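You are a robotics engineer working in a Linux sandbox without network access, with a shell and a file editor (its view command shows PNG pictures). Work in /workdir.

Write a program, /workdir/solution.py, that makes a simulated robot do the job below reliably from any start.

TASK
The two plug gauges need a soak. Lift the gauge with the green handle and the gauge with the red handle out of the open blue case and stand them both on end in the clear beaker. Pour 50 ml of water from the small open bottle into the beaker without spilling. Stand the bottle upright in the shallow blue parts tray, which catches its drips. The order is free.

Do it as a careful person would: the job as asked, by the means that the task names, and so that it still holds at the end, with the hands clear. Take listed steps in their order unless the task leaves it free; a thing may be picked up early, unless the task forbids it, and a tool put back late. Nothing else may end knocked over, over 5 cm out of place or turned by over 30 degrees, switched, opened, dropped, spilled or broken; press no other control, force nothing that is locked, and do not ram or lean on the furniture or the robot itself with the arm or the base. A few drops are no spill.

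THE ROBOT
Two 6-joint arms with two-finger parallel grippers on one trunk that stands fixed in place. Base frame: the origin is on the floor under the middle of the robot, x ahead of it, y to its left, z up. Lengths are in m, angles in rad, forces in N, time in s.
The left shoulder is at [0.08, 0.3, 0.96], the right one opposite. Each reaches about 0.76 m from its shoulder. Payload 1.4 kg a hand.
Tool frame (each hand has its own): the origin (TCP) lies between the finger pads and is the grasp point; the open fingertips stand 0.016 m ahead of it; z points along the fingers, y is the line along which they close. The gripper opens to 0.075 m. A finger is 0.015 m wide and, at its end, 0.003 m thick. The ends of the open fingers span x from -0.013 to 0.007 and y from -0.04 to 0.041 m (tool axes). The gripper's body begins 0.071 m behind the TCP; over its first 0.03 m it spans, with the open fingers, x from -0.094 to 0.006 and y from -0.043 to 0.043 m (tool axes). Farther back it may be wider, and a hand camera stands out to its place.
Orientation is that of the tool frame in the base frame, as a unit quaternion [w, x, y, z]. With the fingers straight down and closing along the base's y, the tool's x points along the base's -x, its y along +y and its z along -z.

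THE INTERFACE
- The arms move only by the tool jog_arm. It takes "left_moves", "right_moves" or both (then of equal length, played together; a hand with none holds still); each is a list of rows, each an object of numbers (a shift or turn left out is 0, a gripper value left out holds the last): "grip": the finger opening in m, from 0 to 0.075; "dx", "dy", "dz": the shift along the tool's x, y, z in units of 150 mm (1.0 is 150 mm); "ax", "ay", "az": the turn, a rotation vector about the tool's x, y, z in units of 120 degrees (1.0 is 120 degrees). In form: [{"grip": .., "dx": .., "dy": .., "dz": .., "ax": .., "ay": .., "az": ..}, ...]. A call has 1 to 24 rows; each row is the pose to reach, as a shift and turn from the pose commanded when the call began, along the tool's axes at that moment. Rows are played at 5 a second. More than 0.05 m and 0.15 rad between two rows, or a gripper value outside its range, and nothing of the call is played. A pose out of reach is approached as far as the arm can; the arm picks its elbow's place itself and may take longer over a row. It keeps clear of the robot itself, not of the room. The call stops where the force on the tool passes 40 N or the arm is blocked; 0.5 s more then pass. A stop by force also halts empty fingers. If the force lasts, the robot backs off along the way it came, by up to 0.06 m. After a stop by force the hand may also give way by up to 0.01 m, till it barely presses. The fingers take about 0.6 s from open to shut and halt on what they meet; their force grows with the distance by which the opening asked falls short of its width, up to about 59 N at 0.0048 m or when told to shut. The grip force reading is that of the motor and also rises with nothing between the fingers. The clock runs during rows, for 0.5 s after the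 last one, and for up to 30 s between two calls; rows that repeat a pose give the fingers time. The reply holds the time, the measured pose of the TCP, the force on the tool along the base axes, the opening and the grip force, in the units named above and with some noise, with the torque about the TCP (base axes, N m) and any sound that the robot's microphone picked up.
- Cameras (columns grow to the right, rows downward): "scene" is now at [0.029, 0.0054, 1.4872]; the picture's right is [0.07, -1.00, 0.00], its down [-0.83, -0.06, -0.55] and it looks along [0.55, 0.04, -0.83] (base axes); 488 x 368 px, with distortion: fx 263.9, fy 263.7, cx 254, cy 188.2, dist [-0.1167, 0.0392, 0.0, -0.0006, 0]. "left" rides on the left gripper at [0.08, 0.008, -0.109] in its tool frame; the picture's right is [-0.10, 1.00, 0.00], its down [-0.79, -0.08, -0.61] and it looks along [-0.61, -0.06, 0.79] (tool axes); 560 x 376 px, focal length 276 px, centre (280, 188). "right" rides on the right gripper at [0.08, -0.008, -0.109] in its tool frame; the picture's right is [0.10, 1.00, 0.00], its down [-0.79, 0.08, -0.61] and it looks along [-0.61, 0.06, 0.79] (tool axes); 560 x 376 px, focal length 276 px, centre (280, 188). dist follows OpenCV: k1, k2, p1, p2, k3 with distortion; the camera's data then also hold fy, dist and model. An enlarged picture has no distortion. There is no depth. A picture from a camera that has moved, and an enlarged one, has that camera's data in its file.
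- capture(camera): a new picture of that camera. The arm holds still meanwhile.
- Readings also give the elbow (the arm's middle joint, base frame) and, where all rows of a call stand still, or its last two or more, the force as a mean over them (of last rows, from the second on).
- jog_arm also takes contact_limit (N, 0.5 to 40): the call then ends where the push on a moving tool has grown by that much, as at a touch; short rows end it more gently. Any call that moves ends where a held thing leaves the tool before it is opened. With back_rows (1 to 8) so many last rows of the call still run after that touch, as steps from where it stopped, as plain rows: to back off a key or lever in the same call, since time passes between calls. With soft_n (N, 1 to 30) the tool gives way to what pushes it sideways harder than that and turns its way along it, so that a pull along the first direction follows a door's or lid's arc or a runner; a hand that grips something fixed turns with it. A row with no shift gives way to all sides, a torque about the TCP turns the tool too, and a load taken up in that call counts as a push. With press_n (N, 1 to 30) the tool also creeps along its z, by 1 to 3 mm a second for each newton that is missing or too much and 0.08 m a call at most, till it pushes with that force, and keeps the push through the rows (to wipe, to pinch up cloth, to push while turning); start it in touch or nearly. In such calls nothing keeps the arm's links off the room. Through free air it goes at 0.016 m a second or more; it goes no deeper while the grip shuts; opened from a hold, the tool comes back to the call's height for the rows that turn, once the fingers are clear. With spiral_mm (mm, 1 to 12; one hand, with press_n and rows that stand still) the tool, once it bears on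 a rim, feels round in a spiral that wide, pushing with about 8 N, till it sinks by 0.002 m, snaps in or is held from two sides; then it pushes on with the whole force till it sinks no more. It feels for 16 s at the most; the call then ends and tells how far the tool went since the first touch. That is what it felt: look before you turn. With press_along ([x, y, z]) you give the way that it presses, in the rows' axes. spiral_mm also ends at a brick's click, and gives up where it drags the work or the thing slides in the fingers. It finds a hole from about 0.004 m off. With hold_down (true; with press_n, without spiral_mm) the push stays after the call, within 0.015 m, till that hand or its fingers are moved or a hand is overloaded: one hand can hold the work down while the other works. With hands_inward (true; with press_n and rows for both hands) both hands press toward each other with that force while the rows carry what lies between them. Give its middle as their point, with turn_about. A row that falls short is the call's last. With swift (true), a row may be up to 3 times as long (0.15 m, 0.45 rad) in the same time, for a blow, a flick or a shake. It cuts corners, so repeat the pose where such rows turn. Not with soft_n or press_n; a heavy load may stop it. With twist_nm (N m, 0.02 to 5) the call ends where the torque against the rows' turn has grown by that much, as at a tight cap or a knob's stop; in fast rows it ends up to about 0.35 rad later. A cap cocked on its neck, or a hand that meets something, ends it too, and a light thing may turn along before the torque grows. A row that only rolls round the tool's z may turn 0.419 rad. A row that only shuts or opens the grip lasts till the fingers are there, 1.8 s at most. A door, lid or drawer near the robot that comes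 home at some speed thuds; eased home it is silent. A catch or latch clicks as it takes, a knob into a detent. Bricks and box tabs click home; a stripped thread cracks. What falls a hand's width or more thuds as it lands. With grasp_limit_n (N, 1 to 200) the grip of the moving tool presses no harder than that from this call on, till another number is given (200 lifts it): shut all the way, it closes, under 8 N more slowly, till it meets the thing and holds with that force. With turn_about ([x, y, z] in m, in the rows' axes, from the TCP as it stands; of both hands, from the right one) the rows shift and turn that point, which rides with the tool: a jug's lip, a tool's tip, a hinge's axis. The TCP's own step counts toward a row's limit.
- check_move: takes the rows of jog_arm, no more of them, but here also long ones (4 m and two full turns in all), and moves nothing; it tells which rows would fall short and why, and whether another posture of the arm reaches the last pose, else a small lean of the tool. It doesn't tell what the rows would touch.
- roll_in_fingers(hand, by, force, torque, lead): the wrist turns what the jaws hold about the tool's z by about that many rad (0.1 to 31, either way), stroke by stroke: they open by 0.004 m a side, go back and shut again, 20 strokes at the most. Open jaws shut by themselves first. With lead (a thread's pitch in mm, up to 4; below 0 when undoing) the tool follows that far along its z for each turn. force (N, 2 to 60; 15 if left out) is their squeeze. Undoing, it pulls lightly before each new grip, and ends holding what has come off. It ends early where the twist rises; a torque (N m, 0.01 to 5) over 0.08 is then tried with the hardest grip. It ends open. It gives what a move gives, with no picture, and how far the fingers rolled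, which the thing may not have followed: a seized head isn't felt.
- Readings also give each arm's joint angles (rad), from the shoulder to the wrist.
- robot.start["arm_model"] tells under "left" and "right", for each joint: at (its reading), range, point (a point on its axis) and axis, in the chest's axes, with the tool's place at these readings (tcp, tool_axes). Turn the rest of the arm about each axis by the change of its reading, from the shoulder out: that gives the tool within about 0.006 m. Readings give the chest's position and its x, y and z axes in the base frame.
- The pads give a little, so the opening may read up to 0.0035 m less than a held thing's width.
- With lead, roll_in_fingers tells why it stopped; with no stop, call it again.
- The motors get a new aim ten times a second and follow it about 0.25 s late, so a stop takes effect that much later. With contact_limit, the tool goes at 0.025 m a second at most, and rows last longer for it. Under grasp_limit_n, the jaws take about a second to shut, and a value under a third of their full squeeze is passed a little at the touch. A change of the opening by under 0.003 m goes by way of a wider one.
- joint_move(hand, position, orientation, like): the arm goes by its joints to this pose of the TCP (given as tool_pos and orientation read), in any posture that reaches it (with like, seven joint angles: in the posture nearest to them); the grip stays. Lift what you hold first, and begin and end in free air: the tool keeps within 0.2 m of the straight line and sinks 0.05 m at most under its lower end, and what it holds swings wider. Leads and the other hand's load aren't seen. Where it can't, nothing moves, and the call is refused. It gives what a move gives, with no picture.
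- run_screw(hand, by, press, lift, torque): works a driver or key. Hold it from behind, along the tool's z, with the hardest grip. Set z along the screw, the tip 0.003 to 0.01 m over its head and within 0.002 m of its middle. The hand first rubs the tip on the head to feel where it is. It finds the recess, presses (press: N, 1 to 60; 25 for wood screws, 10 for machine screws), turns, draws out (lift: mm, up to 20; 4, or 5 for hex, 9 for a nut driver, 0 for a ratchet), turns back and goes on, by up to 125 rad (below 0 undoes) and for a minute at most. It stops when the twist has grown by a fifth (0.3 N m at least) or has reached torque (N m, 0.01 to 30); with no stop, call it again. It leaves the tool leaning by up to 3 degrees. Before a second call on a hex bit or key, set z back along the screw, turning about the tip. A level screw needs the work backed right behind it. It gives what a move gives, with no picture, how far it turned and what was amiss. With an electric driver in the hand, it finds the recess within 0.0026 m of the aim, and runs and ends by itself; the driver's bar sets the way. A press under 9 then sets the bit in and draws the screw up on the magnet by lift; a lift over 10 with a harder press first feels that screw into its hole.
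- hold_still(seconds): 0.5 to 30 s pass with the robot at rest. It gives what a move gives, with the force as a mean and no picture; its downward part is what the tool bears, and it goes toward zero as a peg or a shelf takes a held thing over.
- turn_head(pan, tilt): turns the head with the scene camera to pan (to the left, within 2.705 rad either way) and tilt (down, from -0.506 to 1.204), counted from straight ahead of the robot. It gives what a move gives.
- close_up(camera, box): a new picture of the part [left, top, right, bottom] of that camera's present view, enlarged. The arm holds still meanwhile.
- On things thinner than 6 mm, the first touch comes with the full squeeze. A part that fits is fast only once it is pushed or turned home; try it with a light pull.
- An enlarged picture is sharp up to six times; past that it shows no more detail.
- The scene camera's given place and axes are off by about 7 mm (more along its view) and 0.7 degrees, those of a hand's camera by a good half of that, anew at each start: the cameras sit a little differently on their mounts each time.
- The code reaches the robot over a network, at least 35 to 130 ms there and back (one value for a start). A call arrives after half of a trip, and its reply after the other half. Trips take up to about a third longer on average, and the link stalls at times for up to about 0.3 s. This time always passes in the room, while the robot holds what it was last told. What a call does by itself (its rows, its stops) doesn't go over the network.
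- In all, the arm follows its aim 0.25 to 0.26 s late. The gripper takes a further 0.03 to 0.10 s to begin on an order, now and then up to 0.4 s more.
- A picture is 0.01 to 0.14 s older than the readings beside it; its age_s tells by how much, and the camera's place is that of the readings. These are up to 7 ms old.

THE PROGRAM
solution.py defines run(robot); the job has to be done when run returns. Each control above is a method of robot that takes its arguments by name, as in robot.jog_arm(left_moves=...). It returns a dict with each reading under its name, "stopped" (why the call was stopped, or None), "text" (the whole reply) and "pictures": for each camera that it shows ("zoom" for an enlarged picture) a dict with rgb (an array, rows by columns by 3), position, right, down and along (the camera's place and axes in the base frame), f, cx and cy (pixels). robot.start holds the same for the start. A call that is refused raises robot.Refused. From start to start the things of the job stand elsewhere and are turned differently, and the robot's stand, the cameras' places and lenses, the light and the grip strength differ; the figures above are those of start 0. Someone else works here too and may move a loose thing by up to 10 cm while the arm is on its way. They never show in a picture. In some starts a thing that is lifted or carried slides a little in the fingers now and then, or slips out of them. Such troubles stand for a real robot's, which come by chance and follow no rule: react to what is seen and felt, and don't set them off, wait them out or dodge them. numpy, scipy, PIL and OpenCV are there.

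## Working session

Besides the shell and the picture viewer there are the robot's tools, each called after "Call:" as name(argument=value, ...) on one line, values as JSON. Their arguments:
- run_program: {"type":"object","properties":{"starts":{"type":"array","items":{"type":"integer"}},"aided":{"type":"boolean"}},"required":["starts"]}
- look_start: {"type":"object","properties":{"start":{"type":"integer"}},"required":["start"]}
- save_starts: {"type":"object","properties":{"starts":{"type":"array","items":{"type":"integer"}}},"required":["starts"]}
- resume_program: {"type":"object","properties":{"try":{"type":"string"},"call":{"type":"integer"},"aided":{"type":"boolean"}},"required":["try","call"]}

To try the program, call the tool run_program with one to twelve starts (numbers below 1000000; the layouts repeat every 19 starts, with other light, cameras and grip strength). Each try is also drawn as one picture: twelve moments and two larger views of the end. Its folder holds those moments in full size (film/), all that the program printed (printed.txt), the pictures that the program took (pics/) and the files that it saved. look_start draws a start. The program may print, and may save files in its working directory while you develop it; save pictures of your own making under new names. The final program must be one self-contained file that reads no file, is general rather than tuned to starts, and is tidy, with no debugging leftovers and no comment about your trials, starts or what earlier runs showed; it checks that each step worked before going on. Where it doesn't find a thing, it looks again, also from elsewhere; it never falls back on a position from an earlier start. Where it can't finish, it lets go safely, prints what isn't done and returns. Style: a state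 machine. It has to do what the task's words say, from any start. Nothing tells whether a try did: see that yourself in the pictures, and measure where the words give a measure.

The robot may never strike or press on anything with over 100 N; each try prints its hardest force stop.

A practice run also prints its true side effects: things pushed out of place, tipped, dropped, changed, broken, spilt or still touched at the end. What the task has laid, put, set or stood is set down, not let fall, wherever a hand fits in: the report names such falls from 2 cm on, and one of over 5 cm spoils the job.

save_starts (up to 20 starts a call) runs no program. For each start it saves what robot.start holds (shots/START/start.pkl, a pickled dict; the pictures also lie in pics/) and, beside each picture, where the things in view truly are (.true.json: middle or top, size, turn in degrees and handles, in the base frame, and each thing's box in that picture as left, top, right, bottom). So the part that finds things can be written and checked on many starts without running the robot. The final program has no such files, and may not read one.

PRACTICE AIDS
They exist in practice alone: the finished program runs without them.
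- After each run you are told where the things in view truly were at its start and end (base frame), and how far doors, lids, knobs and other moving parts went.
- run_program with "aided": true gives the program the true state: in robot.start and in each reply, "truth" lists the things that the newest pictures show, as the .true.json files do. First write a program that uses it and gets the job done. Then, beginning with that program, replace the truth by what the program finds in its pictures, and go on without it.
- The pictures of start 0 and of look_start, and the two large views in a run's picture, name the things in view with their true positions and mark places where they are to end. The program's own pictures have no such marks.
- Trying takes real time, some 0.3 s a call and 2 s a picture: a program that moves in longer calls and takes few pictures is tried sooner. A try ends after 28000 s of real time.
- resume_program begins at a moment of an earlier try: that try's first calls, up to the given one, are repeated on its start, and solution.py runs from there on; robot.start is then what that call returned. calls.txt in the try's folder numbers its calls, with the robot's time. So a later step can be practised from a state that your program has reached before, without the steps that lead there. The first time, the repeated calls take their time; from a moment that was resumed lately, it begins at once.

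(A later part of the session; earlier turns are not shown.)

```bash
cd /workdir && cat src/p4_plan.py
```

```text
# ------------------------------------------------------------------------------------------------------------- plans

BOTTLE = np.concatenate([circle(radius, z, 12) for radius, z in
                         [(BOTTLE_RADIUS, z) for z in np.linspace(0, 0.1, 9)] + [(0.019, 0.112), (0.014, 0.123), (0.012, 0.14)]])
GAUGE = np.array([(x, y, z) for x in np.linspace(0, GAUGE_LENGTH, 11) - HANDLE_LENGTH / 2
                  for y, z, _ in circle(HANDLE_RADIUS if x < HANDLE_LENGTH / 2 else STEEL_RADIUS, 0, 6)])
CARRY_Z, HOVER, GRIP_HEIGHT = BENCH_Z + 0.125, 0.035, 0.083
BOTTLE_GAP, SEARCH_GAP, PICK_GAP, RELEASE_GAP = 0.047, 0.045, 0.029, 0.019
LEAST_BOTTLE_GAP, LEAST_GAP = 0.043, 0.008  # below these the fingers are off the bottle's body, and empty
DROPS = (0.009, 0.013, 0.016, 0.019)  # heights over the floor at which a gauge may be let go, if the fingers need room


class Layout:
    """Where the things stand on the bench; None for one that is not there."""

    def __init__(self):
        self.case = self.tray = self.bottle = self.beaker = None

    def obstacles(self, *without):
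        found = Obstacles()
        if "bench" not in without:
            found.add_box(standing((1.3, 0), z=BENCH_Z - 0.1), (2, 3, 0.2))
        edge = max([CONTROLS_Y] + [pose.p[1] + 0.08 for pose in vars(self).values() if pose is not None])
        found.add_box(standing((1.3, edge + 0.5)), (2, 1, 0.22))
        if self.case is not None:
            found.add_box(composed(self.case, CASE_LID), LID_SIZE)
            for middle, size in CASE_WALLS:
                found.add_box(composed(self.case, Pose(np.array(middle), np.eye(3))), size)
        if self.tray is not None and "tray" not in without:
            found.add_box(shifted(self.tray, TRAY_SIZE[2] / 2 * UP), TRAY_SIZE)
        if self.bottle is not None and "bottle" not in without:
            found.add_cylinder(self.bottle.p, BOTTLE_RADIUS, BOTTLE_HEIGHT)
        if self.beaker is not None and "beaker" not in without:
            found.add_cylinder(self.beaker.p, BEAKER_RADIUS + 0.002, BEAKER_HEIGHT)
        return found

    def marks(self):
        """For each thing, points round a part that shows it well, and by how many pixels it may shift unheeded."""
        parts = {"case": (corners(CASE_SIZE, CASE_BOX), 3), "tray": (TRAY, 2), "beaker": (circle(0.032), 0),
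                 "bottle": (np.r_[circle(0.028, 0.045), circle(0.028, 0.095)], 2)}
        return {name: (placed(parts[name][0], pose), parts[name][1]) for name, pose in vars(self).items() if pose is not None}

    def bottle_in_tray(self):
        room = np.array(TRAY_SIZE[:2]) / 2 - BOTTLE_RADIUS
        return self.bottle is not None and (np.abs(relative(self.bottle.p, self.tray)[:2]) < room).all()

    def support_z(self, point):
        """The height of what a thing at this place lies on."""
        for thing, size, floor in ((self.case, CASE_SIZE, CASE_FLOOR), (self.tray, TRAY_SIZE, TRAY_FLOOR)):
            if thing is not None and (np.abs(relative(point, thing)[:2]) < np.array(size[:2]) / 2).all():
                return BENCH_Z + floor
        return BENCH_Z


def least_room(obstacles, body, *poses):
    return obstacles.clearance(np.concatenate([placed(body, pose) for pose in poses]))


def best_reachable(arm, options, worth=0.01):
    """The best plan of options (score, poses, plan), where ample reach is `worth` so much; None if none is in reach."""
    best, best_score = None, -math.inf
    for score, poses, plan in sorted(options, key=lambda option: -option[0]):
        if score <= best_score:
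            break
        ease = arm.ease(*poses)
        if ease > 0.05 and score - worth * (1 - ease) > best_score:
            best, best_score = plan, score - worth * (1 - ease)
    return best


def sight_room(eye, target, points):
    """How far a body stays from a line of sight; negative if it is in the way."""
    across = (points - eye) @ turn_between(UP, target - eye)[:, :2]
    return -cv2.pointPolygonTest(cv2.convexHull(1000 * across.astype(np.float32)), (0, 0), True) / 1000


def plan_bottle_grip(arm, layout):
    """Poses to see the bottle from above, to see it from close by, and to grip it."""
    obstacles, body, options = layout.obstacles("bottle"), gripper_points(WIDE_OPEN), []
    for pitch, swing in itertools.product((20, 24, 28, 33, 38), range(-70, 71, 10)):
        heading = arm.bearing(layout.bottle.p) + swing
        R, back = pointing(heading, pitch), -level(heading)
        grip = Pose(layout.bottle.p + GRIP_HEIGHT * UP - 0.002 * R[:, 2], R)
        near = shifted(grip, 0.06 * back + 0.012 * UP)
        high = Pose(grip.p + 0.11 * back + 0.12 * UP, pointing(heading, pitch + 22))
        room = least_room(obstacles, body, near, shifted(grip, 0.03 * back), grip)
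        if room > 0.004:
            score = min(room, 0.022) - 1e-4 * abs(swing) - 9e-4 * pitch
            options.append((score, (high, near, grip, shifted(grip, 0.14 * UP)), (high, near, grip)))
    return best_reachable(arm, options)


def upright_axes(axis, heading):
    """Tool axes along a heading in which a direction of the tool frame points up."""
    R = pointing(heading, 30)
    return turn_between(R @ axis, UP) @ R


def bottle_at(held, foot, heading):
    R = upright_axes(held.R[:, 2], heading)
    return Pose(foot - R @ held.p, R)


def plan_bottle_stand(arm, layout, held, place, eye):
    """The heading to set the bottle down with, so that the hand hides little of the place."""
    obstacles, body, options = layout.obstacles(), gripper_points(WIDE_OPEN), []
    for heading in arm.bearing(place) + np.arange(-70, 71, 10):
        down = bottle_at(held, place, heading)
        high, away = shifted(down, (CARRY_Z - place[2]) * UP), shifted(down, 0.02 * UP - 0.055 * level(heading))
        room = least_room(obstacles, body, down, away)
        if room > 0.002:
            score = min(room, 0.02) + 0.1 * min(sight_room(eye, place, placed(body, high)), 0.06) - 2e-5 * abs(heading + 20)
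            options.append((score, (high, down, away), heading))
    return best_reachable(arm, options)


class PourPath:
    """Tool poses that tip the bottle toward a heading while its lip comes over the beaker."""

    TILTS = np.array([0, 20, 40, 55, 70, 80, 90, 105])
    BACKS = np.array([0.09, 0.066, 0.04, 0.02, 0.006, 0.006, 0.006, 0.006])

    def __init__(self, held, beaker, toward, skew):
        self.held, self.beaker, self.toward, self.skew = held, beaker, toward, skew
        self.body = np.r_[gripper_points(BOTTLE_GAP), placed(BOTTLE, held)]
        self.lifts = []
        for tilt in self.TILTS:
            points = placed(self.body, self.at(tilt, 0)) - beaker.p
            over = np.hypot(*points[:, :2].T) < BEAKER_RADIUS + (0.014 if tilt > 55 else 0.028)
            clear = BEAKER_HEIGHT - points[over, 2].min(initial=1) + (0.012 if tilt > 55 else 0.025)
            self.lifts.append(max(clear, (CARRY_Z - BENCH_Z + BOTTLE_HEIGHT - BEAKER_HEIGHT) * (1 - tilt / 90)))

    def at(self, tilt, lift=None):
        lift = np.interp(tilt, self.TILTS, self.lifts) if lift is None else lift
        upright, way = upright_axes(self.held.R[:, 2], self.toward + self.skew), level(self.toward)
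        lip = placed(BOTTLE_HEIGHT * UP, self.held) + MOUTH_RADIUS * way @ upright
        R = turn_about(level(self.toward + 90), tilt) @ upright
        return Pose(self.beaker.p + (BEAKER_HEIGHT + lift) * UP - np.interp(tilt, self.TILTS, self.BACKS) * way - R @ lip, R)

    def holding(self, held):
        return PourPath(held, self.beaker, self.toward, self.skew)

    def stream_room(self):
        """How far the fingers stay from the falling water."""
        pose = self.at(90)
        lip = placed(BOTTLE_HEIGHT * UP, composed(pose, self.held)) - MOUTH_RADIUS * UP
        points = placed(gripper_points(BOTTLE_GAP), pose)
        below = points[points[:, 2] < lip[2] + 0.002]
        return min((sight_room(top, top - UP, below) for top in (lip, lip + 0.02 * level(self.toward)) if len(below)), default=1)

    def between(self, first, last):
        return [self.at(tilt) for tilt in np.linspace(first, last, 2 + int(abs(last - first) / 4))[1:]]


def plan_pour(arm, layout, held, eye):
    """A way to pour that keeps clear of things and lets the head camera see the beaker's foot."""
    obstacles, options = layout.obstacles("beaker"), []
    for toward, skew in itertools.product(range(-150, -69, 5), (30, 38, 45, 53, 60, 70)):
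        path = PourPath(held, layout.beaker, toward, skew)
        poses = [path.at(tilt) for tilt in (0, 20, 40, 55, 80, 97)]
        room, q = least_room(obstacles, path.body, *poses), arm.kinematics.solve(path.at(90))
        if room > 0.01 and q is not None:
            parts = arm.limbs(q) + [placed(path.body, pose) for pose in poses[-2:]]
            sight = min(sight_room(eye, layout.beaker.p + 0.025 * level(0), part) for part in parts)
            score = min(room, 0.03) + 2 * min(sight, 0.015) + 3 * min(path.stream_room(), 0.02)
            options.append((score - 0.3 * np.interp(90, path.TILTS, path.lifts), poses, path))
    return best_reachable(arm, options, 0.025)


# How a lying gauge is gripped: at which place along it, and with which arguments of `over_gauge`.
Style = namedtuple("Style", "place slant lean side")


def over_gauge(heading, slant, lean, side):
    """Tool axes for a lying gauge: the fingers slant toward its steel end, and side 1 has the camera at that end."""
    along = level(heading)
    R = pointing(heading, 90 - slant) @ turn_about(UP, 180 * (side > 0))
    return turn_about(along, lean) @ R


def gauge_grip(layout, gauge, style):
    """The pose in which the fingertips rest on the support beside a lying gauge."""
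    place, slant, lean, side = style
    R = over_gauge(heading_of(gauge.R[:, 0]), slant, lean, side)
    point = placed([place, 0, 0], gauge)
    return Pose(standing(point, z=layout.support_z(point)).p - R @ [FINGER[0, 1], 0, FINGER[0, 0]], R)


def end_styles(slant):
    return [Style(0.0025 - HANDLE_LENGTH / 2, slant, lean, 1) for lean in (0, -8, 8, -15, 15)]


MIDDLE_STYLES = [Style(*s) for s in itertools.product((0.005, 0.02), (0, -12, 12), (0, -8, 8, -16, 16, -24, 24), (1, -1))]


def grip_options(layout, gauge, styles):
    obstacles, options = layout.obstacles("bench"), []
    body, open_body = gripper_points(PICK_GAP), gripper_points(SEARCH_GAP)
    for style in styles:
        grip = gauge_grip(layout, gauge, style)
        hover = shifted(grip, HOVER * UP)
        room = min(least_room(obstacles, body, grip), least_room(obstacles, open_body, hover))
        if room > 0.001:
            options.append((min(room, 0.012) - 3e-4 * abs(style.lean) - 1e-4 * abs(style.slant), (hover, grip), style))
    return options


def plan_turning_places(arm, layout, view, slant):
    """Poses on plain, free bench in which a gauge can be gripped by the end of its handle, best first."""
    shade = view.shade(1.0)
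    rough = np.hypot(*np.gradient(shade))
    light = np.median(view.sample(shade, circle(0.06) + layout.beaker.p))
    obstacles, places = layout.obstacles("bench"), []
    for x, y in itertools.product(np.arange(0.38, 0.57, 0.02), np.arange(-0.48, 0.0, 0.03)):
        patch = np.concatenate([circle(radius, BENCH_Z, 24) for radius in (0.01, 0.025, 0.04, 0.055)]) + [x, y, 0]
        if view.shows(patch).all() and np.sort(view.sample(rough, patch))[-4] < 0.07 and view.sample(shade, patch).min() > light - 0.7:
            if obstacles.clearance(patch + 0.01 * UP) > 0.02:
                places += [(math.hypot(x - 0.44, y + 0.28) + 1e-3 * abs(heading - 100), standing((x, y), heading, BENCH_Z + 0.007))
                           for heading in (80, 100, 120)]
    for _, gauge in sorted(places, key=lambda place: place[0]):
        if best_reachable(arm, grip_options(layout, gauge, end_styles(slant)[:1])):
            yield gauge


def plan_gauge_lay(arm, layout, view, held, next_slant):
    """The tool pose that lays the held gauge on the best turning place within reach."""
    slant, side = math.degrees(math.asin(held.R[2, 0])), held.R[0, 0]
    for place in plan_turning_places(arm, layout, view, next_slant):
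        options = []
        for lean in (0, -8, 8):
            R = over_gauge(heading_of(place.R[:, 0]), slant, lean, side)
            down = Pose(place.p - R @ held.p, R)
            options.append((-abs(lean), (shifted(down, HOVER * UP), down), down))
        down = best_reachable(arm, options)
        if down is not None:
            return down
    return None


def plan_above(arm, layout, pose):
    """A reachable pose higher up from which the arm can go straight to a pose."""
    obstacles, body, options = layout.obstacles(), gripper_points(SEARCH_GAP), []
    for lift, tip in itertools.product((0.1, 0.07, 0.04), (0, 10, 20, 30)):
        high = Pose(pose.p + lift * UP, turn_about(level(arm.bearing(pose.p) - 90), tip) @ pose.R)
        if least_room(obstacles, body, high) > 0.015:
            options.append((lift - 0.002 * tip, (high, pose), high))
    return best_reachable(arm, options) or pose


def room_in_beaker(points):
    """The least distance from the wall, for sets of points that are meant to be in or over the beaker."""
    inside = BEAKER_BORE - np.hypot(points[..., 0], points[..., 1])
    return np.maximum(inside, 0.8 * (points[..., 2] - BEAKER_HEIGHT)).min(axis=-1)


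def room_from_gauge(gauge, points):
    x, y, z = np.moveaxis(relative(points, gauge), -1, 0)
    across = np.hypot(y, z) - np.where(x < HANDLE_LENGTH / 2, HANDLE_RADIUS, STEEL_RADIUS)
    return depth_out(np.stack([across, -HANDLE_LENGTH / 2 - x], axis=-1)).min(axis=-1)


def foot_at(held, place, R):
    """The tool pose that brings the held gauge's steel end to a place."""
    return Pose(place - R @ placed(GAUGE_FOOT, held), R)


def plan_watch(arm, layout, eye):
    """A pose in which a free hand's camera sees the beaker's mouth from the side, and the head still sees it too."""
    mouth, obstacles, body, options = layout.beaker.p + BEAKER_HEIGHT * UP, layout.obstacles(), gripper_points(WIDE_OPEN), []
    for swing, pitch, steeper in itertools.product(range(45, 106, 10), (22, 29, 36), (14, 24)):
        heading = heading_of(mouth - eye) - swing
        camera, R = mouth - 0.39 * pointing(heading, pitch)[:, 2], pointing(heading, pitch + steeper)
        pose = Pose(camera - R @ HAND_CAMERA, R)
        q = arm.kinematics.solve(pose)
        if q is not None and least_room(obstacles, body, pose) > 0.04:
            sights = [sight_room(eye, mouth + 0.04 * UP, part) for part in (*arm.limbs(q), placed(body, pose))]
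            sights.append(0.03 + sight_room(camera, mouth, placed(BOTTLE, layout.bottle)))
            options.append((min(*sights, 0.08) - 4e-4 * abs(swing - 85) + 1e-3 * pitch, [pose], pose))
    return best_reachable(arm, options)


# Tool poses with the gauge over the beaker, with its steel inside, and on the rest of its way down.
Stand = namedtuple("Stand", "score high middle way_down")


def plan_gauge_stand(arm, layout, held, standing_gauges, eye, reserve):
    """How to lower the held gauge upright into the beaker, in the head's sight and with reach in reserve.

    The first gauge goes to the far side, which leaves room for the second.
    """
    beaker, obstacles, body, options = layout.beaker.p, layout.obstacles("beaker"), gripper_points(RELEASE_GAP), []
    inner = np.r_[body[(body[:, 2] > -0.04) & (body[:, 0] > -0.012)], placed(GAUGE, held)] - placed(GAUGE_FOOT, held)
    spots = np.array(list(itertools.product(np.arange(-0.014, 0.021, 0.002), np.arange(-0.015, 0.016, 0.003), DROPS)))
    bearing, palm = arm.bearing(beaker), body[(body[:, 2] < -0.045) & (body[:, 0] < 0.01)]
    for swing, lean in itertools.product((0, 12, 25, 40), (0, 3, -3, -6, -10)):
        heading = max(bearing - 10, heading_of(beaker - eye) + 30) + swing
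        R, flatter, half_flatter = (turn_about(level(heading + 90), lean - less) @ upright_axes(-held.R[:, 0], heading)
                                    for less in (0, 12, 5))
        feet = spots @ turn_about(UP, heading).T + BEAKER_FLOOR * UP
        points = feet[:, None] + np.r_[inner @ R.T, circle(STEEL_RADIUS, -0.008, 6)]
        room = np.min([room_in_beaker(points), *(room_from_gauge(other, beaker + points) for other in standing_gauges)], axis=0)
        scores = np.interp(room, (-0.03, 0.004, 0.0075, 0.03), (-0.06, 0.008, 0.0115, 0.014))
        scores -= np.interp(spots[:, 2], DROPS, (0, 0.001, 0.003, 0.0065)) + np.interp(abs(lean), (0, 3, 10), (0, 0.0015, 0.009))
        scores -= 0 if standing_gauges else 0.5 * np.hypot(spots[:, 0] - 0.016, spots[:, 1])
        best = np.argmax(scores)
        spot = beaker + feet[best]
        down = foot_at(held, spot, R)
        around = least_room(obstacles, body, down)
        if room[best] < 0.001 or around < 0.004:
            continue
        way_down = [shifted(down, height * UP) for height in (0.024, 0.012, 0)]
        for cost, over, within in ((0, R, R), (0.0002, flatter, R), (0.0005, flatter, half_flatter)):
            high, middle = (foot_at(held, standing(spot, z=BENCH_Z + BEAKER_HEIGHT + height).p, axes)
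                            for height, axes in ((0.028, over), (-0.022, within)))
            sight = sight_room(eye, placed(GAUGE_JOINT, composed(middle, held)), placed(palm, middle))
            score = scores[best] + 0.4 * min(around, 0.016) - 2e-5 * abs(swing - 12) - cost
            score += np.interp(sight, (-0.01, 0, 0.006), (-0.012, -0.0015, 0))
            score += 0.0015 * (abs(heading - heading_of(arm.goal.R[:, 2])) < 5)
            reached = [shifted(pose, reserve * level(bearing)) for pose in (way_down[0], middle, high)]
            options.append((score, reached, Stand(score, high, middle, way_down)))
    return best_reachable(arm, options, 0.003)


def plan_slant(arm, layout, standing_gauges, eye):
    """The slant of the fingers to a gauge with which it is best stood in the beaker."""
    def score(slant):
        gauge = standing((0, 0), z=BENCH_Z + 0.007)
        held = seen_from(gauge_grip(Layout(), gauge, end_styles(slant)[0]), gauge)
        plan = plan_gauge_stand(arm, layout, held, standing_gauges, eye, 0.012)
        return -1 if plan is None else plan.score
    return max((22, 26, 30, 34), key=score)
```

```bash
cd /workdir && sed -n 1,330p src/p5_job.py
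```

```text
# ----------------------------------------------------------------------------------------------------------- the job

WANTED_ML, ML_TOLERANCE, ML_PER_DEGREE = 50, 4, 7
AIM_ML = WANTED_ML - 1  # a little water runs after the last reading
GAUGE_COLOURS = ("red", "green")
HEAD_POSES = [(0.15, 0.9), (-0.2, 0.8), (0.45, 1.0)]
BEAKER_HULL = np.r_[circle(0.05, -0.015), circle(0.05, 0.11)]
BOTTLE_HULL = corners((0.11, 0.11, 0.14)) + 0.07 * UP
OVER_BEAKER = np.r_[circle(0.04, 0.07), circle(0.04, 0.19)]
GAUGE_HULL = corners((0.16, 0.12, 0.02))
MOST_SETBACKS = 6

# A first look at the beaker in one place, against which later water levels are read.
Reference = namedtuple("Reference", "rim ring ml")


class Job:
    """The state machine. Each state is a method that returns the next state; a Setback leads to `recover`."""

    def __init__(self, robot):
        self.link = Link(robot)
        self.left, self.right = Arm(self.link, "left"), Arm(self.link, "right")
        self.head, self.head_pose = Camera(self.link, "scene"), None
        self.layout, self.bare_view, self.alarms = Layout(), None, {}
        self.task, self.setbacks = "look round", Counter()
        self.ml, self.reference, self.dry_tilt, self.path = 0.0, None, 73, None
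        self.held_bottle = self.bottle_home = None
        self.held_gauge = self.colour = self.gauge = self.slant = None
        self.standing, self.feet, self.bare_close_ups = {}, {}, []
        self.error_at_beaker, self.stand, self.way_out = NO_ERROR, None, []

    @property
    def eye(self):
        return self.head.wide.pose.p

    def run(self):
        state = self.get_ready
        while state is not None:
            try:
                state = state()
            except Setback as setback:
                print(f"Setback in '{self.task}': {setback}")
                self.setbacks[self.task] += 1
                state = self.recover if self.setbacks["look round"] < MOST_SETBACKS else self.finish

    # States that look round and choose.

    def get_ready(self):
        """Lift the hands, and learn from the fingertips how each hand's camera sits."""
        for arm, y in ((self.left, 0.3), (self.right, -0.3)):
            way = [Pose(np.array([x, y, z]), pointing(0, 75)) for x, z in ((0.27, 1.0), (0.33, 1.06))]
            arm.move(*way[int(arm.pose.p[2] > 1):], grip=0.06)
            for _ in range(2):
                gaps, views = [], []
                for gap in (0.06, 0.02):
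                    arm.set_gap(gap)
                    gaps.append(arm.gap)
                    views.append(arm.camera.look())
                seen = fit_fingertips(views, gaps, arm.pose)
                if seen is not None and np.linalg.norm(seen.p - arm.pose.p) < 0.015:
                    arm.camera.misfit -= relative(seen.p, arm.pose)
                    break
                arm.move(shifted(arm.goal, [0.04, -0.2 * y, 0.01]))
        return self.survey

    def survey(self):
        """With the hands out of the way, find the things and look into the beaker."""
        self.task, found = "look round", Layout()
        self.park(self.left, self.right)
        for camera, view in self.views():
            lacking = self.find_things(camera, view, found)
            if not lacking:
                break
        if lacking:
            raise Setback("not found: " + ", ".join(lacking))
        self.layout = found
        self.park(self.left, self.right)
        self.inspect_beaker()
        self.setbacks["look round"] = 0
        return self.choose

    def choose(self):
        """Take up the first part of the job that is still to do."""
        todo = [task for task in self.unfinished() if self.setbacks[task] < MOST_SETBACKS]
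        if not todo:
            return self.finish
        self.task = todo[0]
        if "gauge" not in self.task:
            if self.held_bottle is None:
                return self.grip_bottle
            return self.tip_bottle if self.task == "pour" else self.stand_bottle
        if self.held_bottle is not None:
            return self.put_bottle_back
        if self.held_gauge is not None:
            by_end = abs(placed([-HANDLE_LENGTH / 2, 0, 0], self.held_gauge)[0]) < 0.014
            return self.post_watch if by_end and self.colour in self.task else self.lay_gauge
        self.colour = next(colour for colour in GAUGE_COLOURS if colour in self.task)
        return self.seek_gauge

    def recover(self):
        """After a setback, stop any pouring, see what the hands still hold and look round afresh."""
        self.task = "look round"
        if self.path is not None:
            self.right_bottle()
        self.leave_beaker()
        self.link.wait(0.5)
        if self.left.gap < LEAST_GAP:
            self.held_bottle = None
        if self.right.gap < LEAST_GAP:
            self.held_gauge = None
        if self.held_bottle is not None and self.left.gap < LEAST_BOTTLE_GAP:
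            return self.put_bottle_back
        return self.survey

    def finish(self):
        """Set down what is still held, clear the hands and tell how things stand."""
        self.task = "let go"
        steps = [(self.held_bottle is not None, self.put_bottle_back), (self.held_gauge is not None, self.lay_gauge),
                 (True, lambda: self.let_go(self.left)), (True, lambda: self.let_go(self.right))]
        for needed, step in steps:
            try:
                if needed:
                    step()
            except Setback as setback:
                print(f"Setback in '{self.task}': {setback}")
        undone = self.unfinished()
        print(f"{self.ml:.0f} ml are in the beaker.", f"Not done: {', '.join(undone)}." if undone else "The job is done.")

    # States of the bottle.

    def grip_bottle(self):
        arm = self.left
        arm.error = NO_ERROR
        plan = plan_bottle_grip(arm, self.layout)
        if plan is None:
            raise Setback("no way to the bottle is clear")
        high, near, grip = plan
        arm.travel(high, self.layout.obstacles(), grip=WIDE_OPEN)
        self.glance()
        if fit_near_bottle(arm.camera.look(), self.layout.bottle, 0.05) is None:
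            raise Setback("the bottle is not where it was")
        bottle, way = self.layout.bottle, np.zeros(3)
        for _ in range(3):
            arm.move(shifted(near, way))
            arm.settle()
            bottle = fit_near_bottle(arm.camera.look(), bottle, 0.04)
            if bottle is None:
                raise Setback("the bottle is not where it was")
            last, way = way, placed(GRIP_HEIGHT * UP, bottle) - placed(GRIP_HEIGHT * UP, self.layout.bottle)
            if np.linalg.norm(way - last) < 0.008:
                break
        arm.move(shifted(grip, way), step=0.012)
        arm.squeeze(35)
        if not LEAST_BOTTLE_GAP < arm.gap < 0.052:
            arm.set_gap(WIDE_OPEN)
            raise Setback("the fingers missed the bottle")
        self.held_bottle, self.bottle_home = seen_from(grip, self.layout.bottle), standing(self.layout.bottle.p + way).p
        self.layout.bottle = None
        arm.move(shifted(arm.goal, 0.04 * UP), step=0.012)
        self.check_bottle()
        self.lift_bottle()
        return self.choose

    def tip_bottle(self):
        """Bring the bottle's lip over the beaker, tipped nearly as far as where water comes."""
        arm = self.left
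        path = plan_pour(arm, self.layout, self.held_bottle, self.eye)
        if path is None:
            raise Setback("no way to pour is clear")
        arm.move(path.at(0))
        self.glance()
        self.check_bottle()
        self.path = path.holding(self.held_bottle)
        arm.move(*self.path.between(0, 55), swing=0.07)
        arm.settle()
        if self.ml < 5:
            guess = spot_near_beaker(arm.camera.look(), self.layout.beaker, [FOOT_RING], 11)
            fit = fit_near_foot(arm.camera.close_up(placed(circle(0.045), guess)), guess)
            self.correct_left(fit)
        self.check_bottle()
        self.path = path.holding(self.held_bottle)
        arm.move(*self.path.between(55, self.dry_tilt), swing=0.04)
        arm.settle()
        self.glance()
        return self.pour

    def pour(self):
        """Tip the bottle farther little by little, and read the level each time the water has come to rest."""
        hull, tilt = placed(BEAKER_HULL, self.layout.beaker), self.dry_tilt
        start_ml, start_ring = self.ml, self.ring_place(self.head.close_up(hull))
        while self.ml < AIM_ML - 1.5:
            if tilt > 103:
                raise Setback("no more water comes")
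            if self.check_bottle():
                self.path = self.path.holding(self.held_bottle)
            tilt += float(np.clip(0.75 * (AIM_ML - self.ml) / ML_PER_DEGREE, 0.3, 2))
            self.dry_tilt = max(tilt - 6, self.dry_tilt)
            self.left.move(self.path.at(tilt))
            readings = []
            for pause in (2.5, 1.5, 0.5, 0.5, 0.5, 0.5):
                self.link.wait(pause)
                view = self.head.close_up(hull)
                readings.append(start_ml + self.ml_between(view, start_ring, self.ring_place(view)))
                self.ml = float(np.median(readings[-4:]))
                if self.ml < 2 or len(readings) > 2 and (max(readings) < 28 or min(readings) > WANTED_ML):
                    break
        return self.right_bottle

    def right_bottle(self):
        """Tip the bottle back the way it came."""
        path, self.path = self.path, None
        tilt = angle_between(self.left.goal.R @ path.held.R[:, 2], UP)
        self.left.move(*path.between(tilt, 0), swing=0.07)
        return self.survey

    def stand_bottle(self):
        self.carry_bottle(self.layout.tray.p + TRAY_FLOOR * UP)
        self.release_bottle(0.05)
        return self.survey

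    def put_bottle_back(self):
        """Set the bottle down where it was taken from, for instance because it has slid to its neck."""
        arm = self.left
        self.sight_bottle(np.arange(0, 0.061, 0.012))
        if flat_distance(composed(arm.pose, self.held_bottle).p, self.bottle_home) > 0.02:
            self.carry_bottle(self.bottle_home)
        self.release_bottle(CARRY_Z - BENCH_Z + 0.04)
        return self.survey

    # States of the gauges.

    def seek_gauge(self):
        for camera, view in self.views():
            for guess in spot_gauges(view, self.colour):
                if flat_distance(guess.p, self.layout.beaker.p) > 0.045:
                    close = camera.close_up(placed(GAUGE_HULL, guess))
                    z = self.layout.support_z(guess.p) + HANDLE_FLATS / 2
                    found = best_of((fit_lying_gauge(close, self.colour, standing(g.p, heading_of(g.R[:, 0]), z))
                                     for g in spot_gauges(close, self.colour)), 0.45)
                    if found is not None:
                        self.gauge = steel_first(close, found)
                        self.slant = plan_slant(self.right, self.layout, self.standing.values(), self.eye)
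                        return self.grip_gauge
        raise Setback(f"the {self.colour} gauge is not to be seen")

    def grip_gauge(self):
        """Grip the lying gauge by the end of its handle, or else by its middle to lay it down where that can be done."""
        arm, gauge = self.right, self.gauge
        arm.error = NO_ERROR
        at_end = best_reachable(arm, grip_options(self.layout, gauge, end_styles(self.slant)))
        style = at_end or best_reachable(arm, grip_options(self.layout, gauge, MIDDLE_STYLES))
        if style is None:
            raise Setback("no way to the gauge is clear")
        hover = shifted(gauge_grip(self.layout, gauge, style), HOVER * UP)
        if flat_distance(arm.pose.p, hover.p) > 0.1:
            arm.travel(plan_above(arm, self.layout, hover), self.layout.obstacles(), grip=SEARCH_GAP)
            self.glance()
            arm.move(hover)
        else:
            arm.travel(hover, self.layout.obstacles(), grip=SEARCH_GAP)
        for _ in range(3):
            arm.settle()
            seen = fit_near_gauge(arm.camera.look(), self.colour, gauge, 0.04)
            if seen is None or angle_between(seen.R[:, 0], self.gauge.R[:, 0]) > 25:
                raise Setback("the gauge is not where it was")
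            gauge = standing(seen.p, heading_of(seen.R[:, 0]), gauge.p[2])
            grip = gauge_grip(self.layout, gauge, style)
            arm.move(shifted(grip, HOVER * UP))
            last, hover = hover, arm.goal
            if np.linalg.norm(hover.p - last.p) < 0.007:
                break
        arm.move(shifted(grip, 0.012 * UP), step=0.012, grip=PICK_GAP)
        if not arm.lower_till_touch(0.04):
            raise Setback("the fingertips met nothing")
        arm.squeeze(45)
        if not 0.0105 < arm.gap < 0.0165:
            arm.set_gap(PICK_GAP)
            raise Setback("the fingers missed the gauge's handle")
        lying = standing(gauge.p, heading_of(gauge.R[:, 0]), self.layout.support_z(gauge.p) + 0.007)
        self.held_gauge = seen_from(grip, Pose(lying.p, lying.R @ turn_about([1, 0, 0], 90 + style.lean)))
        self.held_gauge.p[1] = 0
        self.feet[self.colour] = np.zeros(3)
        arm.move(shifted(grip, HOVER * UP), step=0.012)
        self.check_gauge()
        return self.post_watch if at_end else self.lay_gauge

    def lay_gauge(self):
        """Lay the held gauge on free bench, turned so that the end of its handle can be gripped."""
        arm = self.right
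        arm.error = NO_ERROR
        down = plan_gauge_lay(arm, self.layout, self.bare_view, self.held_gauge, self.slant)
        if down is None:
            raise Setback("no free place to lay the gauge down")
        arm.rise(BENCH_Z + 0.08)
        high = plan_above(arm, self.layout, shifted(down, HOVER * UP))
        arm.travel(high, self.layout.obstacles(), placed(GAUGE, self.held_gauge))
        self.check_gauge()
        self.glance()
        arm.move(shifted(down, 0.015 * UP))
        if not arm.lower_till_touch(0.04):
            raise Setback("the gauge met nothing")
        arm.move(shifted(arm.goal, 0.003 * UP))
        lying = composed(arm.pose, self.held_gauge)
        arm.set_gap(PICK_GAP)
        self.held_gauge, self.gauge = None, standing(lying.p, heading_of(lying.R[:, 0]), BENCH_Z + HANDLE_FLATS / 2)
        arm.move(shifted(down, HOVER * UP), step=0.012)
        return self.grip_gauge if self.colour in self.task else self.survey

    def post_watch(self):
        """Set the left hand's camera to watch the beaker's mouth: with the head, it will see the gauge in depth."""
        arm, beaker = self.left, self.layout.beaker
        arm.error = NO_ERROR
        pose = plan_watch(arm, self.layout, self.eye)
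        if pose is None:
            raise Setback("no place to watch the beaker from")
        arm.travel(pose, self.layout.obstacles(), grip=WIDE_OPEN)
        arm.settle(0.005)
        self.glance()
        guess = spot_near_beaker(arm.camera.look(), beaker, [RIM, FOOT_RING], 10)
        self.correct_left(fit_near_rim(arm.camera.close_up(placed(circle(0.05, RIM[2]), guess)), guess))
        arm.camera.look()
        self.bare_close_ups = self.views_over_beaker()
        return self.carry_gauge

    def carry_gauge(self):
        arm = self.right
        arm.error = self.error_at_beaker
        plan = self.plan_stand(0.004)
```

```bash
cd /workdir && sed -n 331,600p src/p5_job.py; cat src/dev.py src/x_gauges.py src/x_side.py
```

```text
        if plan is None:
            return self.grip_anew
        arm.rise(BENCH_Z + 0.08)
        arm.travel(plan.high, self.layout.obstacles(), placed(GAUGE, self.held_gauge))
        return self.aim_gauge

    def aim_gauge(self):
        """Bring the gauge exactly over its spot in the beaker."""
        arm = self.right
        for attempt in range(5):
            self.check_gauge()
            self.sight_gauge(0.015 if attempt else 0.04)
            self.stand = self.plan_stand(0.002)
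            if self.stand is None:
                return self.grip_anew
            high, pose = self.stand.high, arm.pose
            if flat_distance(high.p, pose.p) < 0.005 and angle_between(high.R[:, 2], pose.R[:, 2]) < 4:
                self.error_at_beaker = arm.error
                return self.stand_gauge
            arm.creep(shifted(high, 0.005 * UP), high)
        raise Setback("the gauge does not come to rest over its spot")

    def stand_gauge(self):
        """Lower the gauge to the beaker's floor, with another look on the way, and let it go."""
        arm, (_, high, middle, (*above, down)) = self.right, self.stand
        self.way_out = [above[0], middle, high]
        arm.creep(Pose((high.p + middle.p) / 2, middle.R), middle)
        if self.sight_gauge(0.012) > 0.007:
            raise Setback("the gauge is not where it should be")
        arm.creep(*above, down)
        self.feel_gauge()
        if arm.pose.p[2] - down.p[2] > 0.007:
            raise Setback("the gauge did not go down into the beaker")
        self.feet[self.colour] = placed(GAUGE_FOOT, composed(arm.pose, self.held_gauge)) - self.layout.beaker.p
        arm.set_gap(RELEASE_GAP)
        self.held_gauge = None
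        self.link.wait(0.5)
        self.leave_beaker()
        return self.survey

    def grip_anew(self):
        print("The gauge sits badly in the fingers; it is laid down to be gripped anew.")
        self.setbacks[self.task] += 1
        return self.lay_gauge if self.setbacks[self.task] < MOST_SETBACKS else self.survey

    def plan_stand(self, reserve):
        return plan_gauge_stand(self.right, self.layout, self.held_gauge, self.standing.values(), self.eye, reserve)

    # Looking.

    def unfinished(self):
        tasks = ["pour"] if self.ml < WANTED_ML - ML_TOLERANCE else []
        if not self.layout.bottle_in_tray():
            tasks.append("stand the bottle")
        return tasks + [f"stand the {colour} gauge" for colour in GAUGE_COLOURS if colour not in self.standing]

    def views(self):
        """Ever more pictures of the bench: from the head, its parts enlarged, with the head turned, from free hands."""
        for pan, tilt in HEAD_POSES:
            if self.head_pose != (pan, tilt):
                self.link.call("turn_head", pan=pan, tilt=tilt)
                self.head_pose, self.reference = (pan, tilt), None
            self.bare_view = self.head.look()
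            yield self.head, self.head.wide
            for y in (0.3, 0.0, -0.28) if (pan, tilt) == HEAD_POSES[0] else ():
                yield self.head, self.head.close_up(corners((0.36, 0.4, 0.1), standing((0.5, y))))
        for arm, held, y in ((self.left, self.held_bottle, 0.2), (self.right, self.held_gauge, -0.2)):
            if held is None:
                place = np.array([0.28, y, 1.03])
                arm.travel(Pose(place, pointing(arm.bearing(place), 85)), self.layout.obstacles())
                yield arm.camera, arm.camera.look()
                self.park(arm)

    def find_things(self, camera, view, found):
        """Add what a view shows to a layout. Returns the names of the things that it still lacks."""
        def closer(guesses, hull, fit, least):
            fits = []
            for guess in guesses[:4]:
                fits.append(fit(camera.close_up(placed(hull, guess)), guess))
                if fits[-1].share > least + 0.2:
                    break
            return best_of(fits, least)

        found.case = found.case or find_case(view)
        found.tray = found.tray or found.case and find_tray(view, found.case)
        found.beaker = found.beaker or closer(spot_beakers(view), BEAKER_HULL, fit_rim, 0.48)
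        if self.held_bottle is None:
            found.bottle = found.bottle or closer(spot_bottles(view), BOTTLE_HULL, fit_standing_bottle, 0.33)
        return [name for name, pose in vars(found).items() if pose is None and not (name == "bottle" and self.held_bottle)]

    def glance(self):
        """Make sure that none of the things in sight has been moved. An alarm that proved false is not raised again."""
        view, bodies = self.head.look(), []
        for arm in (self.left, self.right):
            bodies += [*arm.limbs(arm.q), placed(gripper_points(arm.gap), arm.pose)]
        if self.held_bottle is not None:
            bodies.append(placed(BOTTLE, composed(self.left.pose, self.held_bottle)))
        if self.held_gauge is not None:
            bodies.append(placed(GAUGE, composed(self.right.pose, self.held_gauge)))
        hidden = ndimage.binary_dilation(view.mask(*bodies), iterations=4)
        for name, (points, play) in self.layout.marks().items():
            place = points.mean(axis=0)
            false_before = flat_distance(self.alarms.get((self.task, name), UP), place) < 0.003
            if not false_before and likeness(self.bare_view, view, view.mask(points), hidden, play) < 0.55:
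                self.alarms[self.task, name] = place
                raise Setback(f"the {name} has been moved")

    def inspect_beaker(self):
        """See which gauges stand in the beaker, and read the water level as long as the pouring is not over."""
        beaker = self.layout.beaker
        view = self.head.close_up(placed(BEAKER_HULL, beaker))
        poses = {colour: find_standing_gauge(view, colour, beaker, foot) for colour, foot in self.feet.items()}
        self.standing = {colour: pose for colour, pose in poses.items() if pose is not None}
        if self.standing or self.held_bottle is None and "pour" not in self.unfinished():
            return
        if self.reference is None or flat_distance(self.reference.rim.p, beaker.p) > 0.004:
            rim = refit_rim(view, beaker).pose
            self.reference = Reference(rim, self.ring_place(view) - rim.p, self.ml)
        else:
            ring = self.ring_place(view) - refit_rim(view, self.reference.rim).pose.p
            ml = self.reference.ml + self.ml_between(view, self.reference.ring, ring)
            self.ml = ml if ml > ML_TOLERANCE else 0.0

    def ring_place(self, view):
        """Where the beaker's foot ring seems to lie; water shifts it."""
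        beaker = self.layout.beaker
        fit = fit_foot_ring(view, shifted(beaker, self.ml * refraction(view, beaker)))
        if fit.share < 0.2 or flat_distance(fit.pose.p, beaker.p) > 0.01:
            raise Setback("the beaker's foot does not show where it was")
        return fit.pose.p

    def ml_between(self, view, ring_before, ring):
        step = refraction(view, self.layout.beaker)
        return float((ring - ring_before) @ step / (step @ step))

    def correct_left(self, fit):
        """Correct the left arm's readings by where its camera sees the beaker."""
        arm, before = self.left, self.left.error
        arm.learn_error(fit.pose.p, fit.pose.R[:, 2], self.layout.beaker.p, UP)
        if fit.share < 0.4 or np.linalg.norm(arm.error.p - before.p) > 0.045:
            arm.error = before
            raise Setback("the hand's camera does not see the beaker where it was")

    def views_over_beaker(self):
        return [camera.close_up(placed(OVER_BEAKER, self.layout.beaker)) for camera in (self.head, self.left.camera)]

    def sight_gauge(self, within):
        """Correct the right arm's readings by where the head and the left hand see its gauge. Returns by how far."""
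        self.glance()
        views, gauge = self.views_over_beaker(), composed(self.right.pose, self.held_gauge)
        fits = [spot_held_gauge(bare, view, self.colour, gauge, within) for bare, view in zip(self.bare_close_ups, views)]
        joint, way, discord = cross_sights(views, [fit.pose for fit in fits])
        if min(fit.share for fit in fits) < 0.3 or discord > 0.006 or angle_between(way, gauge.R[:, 0]) > 12:
            raise Setback("the cameras do not both see the gauge over the beaker")
        self.right.learn_error(placed(GAUGE_JOINT, gauge), gauge.R[:, 0], joint, way)
        return np.linalg.norm(joint - placed(GAUGE_JOINT, gauge))

    def sight_bottle(self, slides=(0, 0.012)):
        """See how the bottle sits in the fingers, given how far down it may have slid. Returns whether it has slid."""
        arm, before = self.left, self.held_bottle
        fit = fit_held_bottle(arm.camera.look(), composed(arm.pose, before), slides)
        seen = seen_from(arm.pose, fit.pose)
        if fit.share < 0.35 or np.linalg.norm(seen.p - before.p) < 0.0035:
            return False
        self.held_bottle = seen
        return True

    def check_bottle(self):
        """Make sure that the fingers still hold the bottle's body. Returns whether it has slid."""
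        if self.left.gap < LEAST_BOTTLE_GAP:
            raise Setback("the bottle slipped in the fingers")
        return self.sight_bottle()

    def feel_gauge(self):
        if self.right.gap < LEAST_GAP:
            raise Setback("the gauge slipped out of the fingers")

    def check_gauge(self):
        """Make sure that the gauge is still held, and see how it sits in the fingers."""
        arm = self.right
        self.feel_gauge()
        fit = fit_held_gauge(arm.camera.look(), self.colour, composed(arm.pose, self.held_gauge))
        if fit.share > 0.35:
            self.held_gauge = seen_from(arm.pose, fit.pose)

    # Moves that several states share.

    def park(self, *arms):
        """Take hands out of the head camera's way, with what they hold."""
        for arm in arms:
            side = 1 if arm is self.left else -1
            goal, load = Pose(np.array([0.2, 0.48 * side, 1.03]), pointing(52 * side, 65)), ()
            if arm is self.left and self.held_bottle is not None:
                self.lift_bottle()
                arm.move(bottle_at(self.held_bottle, np.array([0.44, 0.36, CARRY_Z]), 0))
                continue
            if arm is self.right and self.held_gauge is not None:
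                goal, load = Pose(np.array([0.44, -0.38, 1.03]), pointing(-12, 50)), placed(GAUGE, self.held_gauge)
            if np.linalg.norm(arm.goal.p - goal.p) > 0.03:
                arm.rise(BENCH_Z + (0.18 if arm is self.left or len(load) else 0.13))
                arm.error = NO_ERROR
                arm.travel(goal, self.layout.obstacles(), load)

    def leave_beaker(self):
        """Take the right hand up out of the beaker, if it is in there."""
        way, self.way_out = [pose for pose in self.way_out if pose.p[2] > self.right.goal.p[2] + 0.004], []
        self.right.move(*way, step=0.008)

    def lift_bottle(self):
        """Bring the held bottle upright and up to where it clears everything."""
        arm = self.left
        bottle = composed(arm.goal, self.held_bottle)
        if bottle.p[2] < CARRY_Z - 0.01 or angle_between(bottle.R[:, 2], UP) > 5:
            arm.move(bottle_at(self.held_bottle, standing(bottle.p, z=CARRY_Z).p, heading_of(arm.goal.R[:, 2])))
            arm.settle(0.005)

    def carry_bottle(self, place):
        """Bring the held bottle to just over a place."""
        arm = self.left
        heading = plan_bottle_stand(arm, self.layout, self.held_bottle, place, self.eye)
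        if heading is None:
            raise Setback("no way to set the bottle down is clear")
        self.lift_bottle()
        for height in (CARRY_Z - place[2], 0.035):
            arm.move(bottle_at(self.held_bottle, place + height * UP, heading), step=0.02)
            arm.settle(0.004)
            self.sight_bottle(np.arange(0, 0.061, 0.012))
            self.glance()
        arm.move(bottle_at(self.held_bottle, place + 0.012 * UP, heading), step=0.01)

    def release_bottle(self, depth):
        """Feel down till the bottle stands, let it go and draw the hand back."""
        arm = self.left
        if not arm.lower_till_touch(depth):
            raise Setback("the bottle met nothing")
        self.glance()
        arm.set_gap(WIDE_OPEN)
        self.held_bottle, self.layout.bottle = None, standing(composed(arm.pose, self.held_bottle).p)
        arm.move(shifted(arm.goal, 0.02 * UP - 0.055 * level(heading_of(arm.goal.R[:, 2]))), step=0.012)

    def let_go(self, arm):
        """Park a hand; a thing that it still holds is first lowered onto whatever is below."""
        if arm is self.left and self.held_bottle is not None or arm is self.right and self.held_gauge is not None:
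            self.park(arm)
            arm.lower_till_touch(0.25, step=0.005)
            arm.set_gap(WIDE_OPEN)
            if arm is self.left:
                self.held_bottle = None
            else:
                self.held_gauge = None
            arm.move(shifted(arm.goal, 0.03 * UP - 0.06 * arm.goal.R[:, 2]), step=0.012)
        self.park(arm)


def run(robot):
    Job(robot).run()


# ---- development only
import pickle, time, traceback, functools
np.set_printoptions(precision=4,suppress=True,linewidth=200)
SHOTS=[]; TR={}; LOG=open('log.txt','w'); JOB=[None]
mm=lambda v:np.round(np.array(v,float)*1000,1)
def note(*a): print(f'[{len(SHOTS)} {JOB[0].link.readings["t"]:.0f}s]',*a,file=LOG,flush=True)
_call=Link.call
def call(self,name,**k):
    r=_call(self,name,**k)
    for t in r.get('truth',[]): TR[t['name']]=t
    if name in('capture','close_up'):
        pic=dict(list(r['pictures'].values())[0]); pic['rgb']=cv2.imencode('.png',pic['rgb'][...,::-1])[1].tobytes()
        j=JOB[0]; arm={'left':j.left,'right':j.right}.get(k['camera'])
        SHOTS.append(dict(tag=STATE[0],cam=k['camera'],zoom=name=='close_up',pic=pic,truth={t['name']:t for t in r.get('truth',[])},read={a:b for a,b in self.readings.items() if a not in('pictures','truth','text','arm_model')},
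            rerr=tuple(j.right.error),misfit=arm and arm.camera.misfit.copy(),error=arm and tuple(arm.error),hb=j.held_bottle and tuple(j.held_bottle),hg=j.held_gauge and tuple(j.held_gauge),ml=j.ml,colour=j.colour,lay={a:b and tuple(b) for a,b in vars(j.layout).items()}))
    elif 'sound' in r['text'].lower() and name!='x':
        note('SOUND',[l for l in r['text'].split('\n') if 'sound' in l.lower()])
    return r
Link.call=call
STATE=['']
def wrap(owner,name,after):
    f=getattr(owner,name) if owner else globals()[name]
    @functools.wraps(f)
    def g(*a,**k):
        r=f(*a,**k)
        try:
            t=after(r,*a,**k)
            if t is not None: note(name,t)
        except Exception as e: note(name,'note failed',repr(e))
        return r
    setattr(owner,name,g) if owner else globals().__setitem__(name,g)
def state(name):
    f=getattr(Job,name)
    def g(self):
        STATE[0]=name; note('==',name,self.task)
        try: return f(self)
        except Setback as e: note('SETBACK',e); raise
    setattr(Job,name,g)
for n in 'get_ready survey recover finish grip_bottle tip_bottle pour right_bottle stand_bottle put_bottle_back post_watch carry_gauge aim_gauge grip_anew seek_gauge grip_gauge lay_gauge stand_gauge'.split(): state(n)
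def hp(R): return f"{heading_of(R[:,2]):.0f}/{-math.degrees(math.asin(R[2,2])):.0f}"
def tc(n): return np.array(TR[n]['centre']) if n in TR else np.full(3,np.nan)
def scene_off(): return np.r_[(JOB[0].layout.beaker.p-axis())[:2],0]
def axis(): return tc('sample beaker')-0.002*level(TR['sample beaker']['yaw']+180) if 'sample beaker' in TR else np.full(3,np.nan)
def tr(n): t=TR.get(n); return t and f"true tilt {t['tilt']} z {t['foot_top_z']} at {mm(tc(n)-axis())[:2]}"
wrap(None,'fit_fingertips',lambda r,v,gap,tool:f'{r and mm(relative(r.p,tool))}')
wrap(None,'fit_rim',lambda r,*a:f'{r.pose.p[:2]} {r.share:.2f}' if r.share<0.6 else None)
wrap(None,'fit_standing_bottle',lambda r,*a:f'{r.pose.p[:2]} {r.share:.2f}' if r.share<0.55 else None)
wrap(None,'fit_near_bottle',lambda r,v,g,w:f'{r and mm(placed(.07*UP,r)-placed(.07*UP,g))} {r and r.R[:,2]}')
wrap(None,'fit_held_bottle',lambda r,v,g,sl:f'{mm((placed(.07*UP,r.pose)-placed(.07*UP,g))@JOB[0].left.pose.R)} {angle_between(r.pose.R[:,2],g.R[:,2]):.1f}deg {r.share:.2f} est-true {mm(placed(.07*UP,r.pose)-tc("small water bottle")-scene_off())} tilt {angle_between(r.pose.R[:,2],UP):.1f} {tr("small water bottle")}')
wrap(None,'fit_near_foot',lambda r,v,g:f'{r.share:.2f} el {90-angle_between(v.pose.p-g.p,g.R[:,2]):.0f}')
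wrap(None,'fit_near_rim',lambda r,v,g:f'{r.share:.2f} el {90-angle_between(v.pose.p-placed(RIM[2]*UP,r.pose),r.pose.R[:,2]):.0f} rim off {mm(placed(RIM[2]*UP,r.pose)-placed(RIM[2]*UP,g))}')
wrap(None,'plan_watch',lambda r,*a:r and hp(r.R))
SH=[]
wrap(None,'spot_held_gauge',lambda r,*a:SH.append(round(r.share,2)))
wrap(None,'cross_sights',lambda r,*a:f'shares {SH[-2:]} discord {mm(r[2])} lean {np.degrees(r[1][:2]).round(1)}')
wrap(Job,'sight_gauge',lambda r,j,w:f'{hp(j.right.pose.R)} by {mm(r)} error {mm(j.right.error.p)} {np.degrees(turn_vector(j.right.error.R)).round(1)} est-true {held_err(j.right)}')
wrap(Arm,'creep',lambda r,a,*p:f'off {mm(a.pose.p-p[-1].p)} lag {mm(a.pose.p-a.goal.p)} elbow {a.q[2]:.2f}')
def held_err(a):
    j=JOB[0]
    if a is j.right and j.held_gauge: return mm(placed([.013,0,0],composed(a.pose,j.held_gauge))-tc(j.colour+" plug gauge")-scene_off())
wrap(Arm,'learn_error',lambda r,a,*x:None if a.side=='right' else f'{mm(a.error.p)} {np.degrees(turn_vector(a.error.R)).round(1)} scene off {mm(scene_off())}')
wrap(None,'fit_foot_ring',lambda r,v,g:f'{mm(r.pose.p-JOB[0].layout.beaker.p)[:2]} {r.share:.2f} ml before {JOB[0].ml:.1f}'+(f' tilt {angle_between(composed(JOB[0].left.pose,JOB[0].held_bottle).R[:,2],UP):.1f}' if JOB[0].held_bottle else ''))
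wrap(None,'plan_pour',lambda r,*a:r and f'{r.toward} {r.skew} {mm(r.lifts)} stream {mm(r.stream_room())}')
wrap(None,'plan_bottle_grip',lambda r,*a:r and hp(r[2].R))
def stand_note(r,a,lay,h,st,*x):
    if STATE[0]=='seek_gauge': return
    if r is None: return 'None'
    d=r.way_down[-1]; P=placed(np.r_[gripper_points(.019)[gripper_points(.019)[:,2]>-.06],placed(GAUGE,h)],d)
    return f'{hp(d.R)} {hp(r.middle.R)[-3:]} {hp(r.high.R)[-3:]} score {mm(r.score)} room {mm(room_in_beaker(P-lay.beaker.p))} {[float(mm(room_from_gauge(o,P))) for o in st]} foot {mm((placed(GAUGE_FOOT,composed(d,h))-lay.beaker.p)@turn_about(UP,heading_of(d.R[:,2])))} lean {angle_between(d.R@h.R[:,0],-UP):.0f}'
wrap(None,'plan_gauge_stand',stand_note)
wrap(None,'plan_slant',lambda r,*a:r)
wrap(None,'likeness',lambda r,*a:f'{r:.2f}' if r<0.75 else None)
wrap(None,'fit_lying_gauge',lambda r,v,c,g:f'{r.pose.p[:2]} {r.share:.2f} est-true {mm(r.pose.p-tc(c+" plug gauge"))}')
wrap(None,'fit_near_gauge',lambda r,v,c,g,w:f'{r and mm(r.p-g.p)} {r and round(heading_of(r.R[:,0]),1)}')
wrap(None,'fit_held_gauge',lambda r,v,c,g:f'{mm((r.pose.p-g.p)@g.R)} {angle_between(r.pose.R[:,0],g.R[:,0]):.1f}deg {r.share:.2f} end {mm(relative(placed([-.027,0,0],r.pose),JOB[0].right.pose))} slant {math.degrees(math.asin(r.pose.R[:,0]@JOB[0].right.pose.R[:,2])):.0f} est-true {mm(placed([.013,0,0],r.pose)-tc(c+" plug gauge")-scene_off())} lean {angle_between(r.pose.R[:,0],-UP):.0f} {tr(c+" plug gauge")}')
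wrap(None,'find_standing_gauge',lambda r,v,c,b,f:r and f'{c} foot {mm(placed(GAUGE_FOOT,r)-b.p)} top {mm(placed([-.027,0,0],r)-b.p)} lean {angle_between(r.R[:,0],-UP):.0f} est-true {mm(placed([.013,0,0],r)-tc(c+" plug gauge")-scene_off())} {tr(c+" plug gauge")}')
ZS=[]
_play=Arm.play
def play(self,*a,**k):
    _play(self,*a,**k); ZS.append(self.pose.p[2])
Arm.play=play
_ltt=Arm.lower_till_touch
def ltt(self,*a,**k):
    ZS[:]=[self.pose.p[2]]; lag=self.pose.p[2]-self.goal.p[2]; r=_ltt(self,*a,**k)
    note('lower_till_touch',f'{r} at {self.pose.p} lag {mm(lag)} pressing {mm(self.pose.p-self.goal.p)} steps {mm(-np.diff(ZS))}'); return r
Arm.lower_till_touch=ltt
wrap(Arm,'set_gap',lambda r,a,*x,**k:f'{a.side} {a.gap} short {mm(a.pose.p-a.goal.p)} beaker {axis()[:2]}')
wrap(Arm,'squeeze',lambda r,a,*x,**k:f'{a.side} {a.gap} short {mm(a.pose.p-a.goal.p)}')
wrap(Job,'inspect_beaker',lambda r,j:f'ml {j.ml:.1f} '+' '.join(f'{n} {p and p.p[:2].round(3)}' for n,p in vars(j.layout).items()))
def run(robot):
    j=JOB[0]=Job(robot)
    for t in robot.start.get('truth',[]): TR[t['name']]=t
    try:
        DEV(j); j.run()
    except Exception: traceback.print_exc(file=LOG); print('CRASH'); 
    finally: pickle.dump(SHOTS,open('shots.pkl','wb')); LOG.flush()
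def DEV(j): pass
def DEV(j):
    j.setbacks['pour']=j.setbacks['stand the bottle']=99
_fin=Job.finish
def finish(self):
    r=_fin(self)
    b=self.layout.beaker; want=heading_of(b.R[:,0])-90; opts=[]
    for arm in (self.left,self.right):
        for h in range(-90,91,10):
            R=pointing(h,38); pose=Pose(b.p+0.045*UP-0.215*level(h)-R@HAND_CAMERA,R)
            if least_room(self.layout.obstacles(),gripper_points(.075),pose,shifted(pose,.05*UP))>0.012 and arm.ease(pose,shifted(pose,.12*UP))>0.1:
                opts.append((angle_between(level(h),level(want)),arm.side,arm,pose))
    if not opts: note('no side'); return r
    off,_,arm,pose=min(opts,key=lambda o:o[:2]); note('side',arm.side,off); STATE[0]='side'
    arm.error=NO_ERROR; arm.travel(shifted(pose,.12*UP),self.layout.obstacles(),grip=.075); arm.move(pose); arm.settle()
    arm.camera.look(); arm.camera.close_up(placed(np.r_[circle(.04,-.01),circle(.04,.08)],b)); arm.rise(1.08); self.park(arm)
    return r
Job.finish=finish
```

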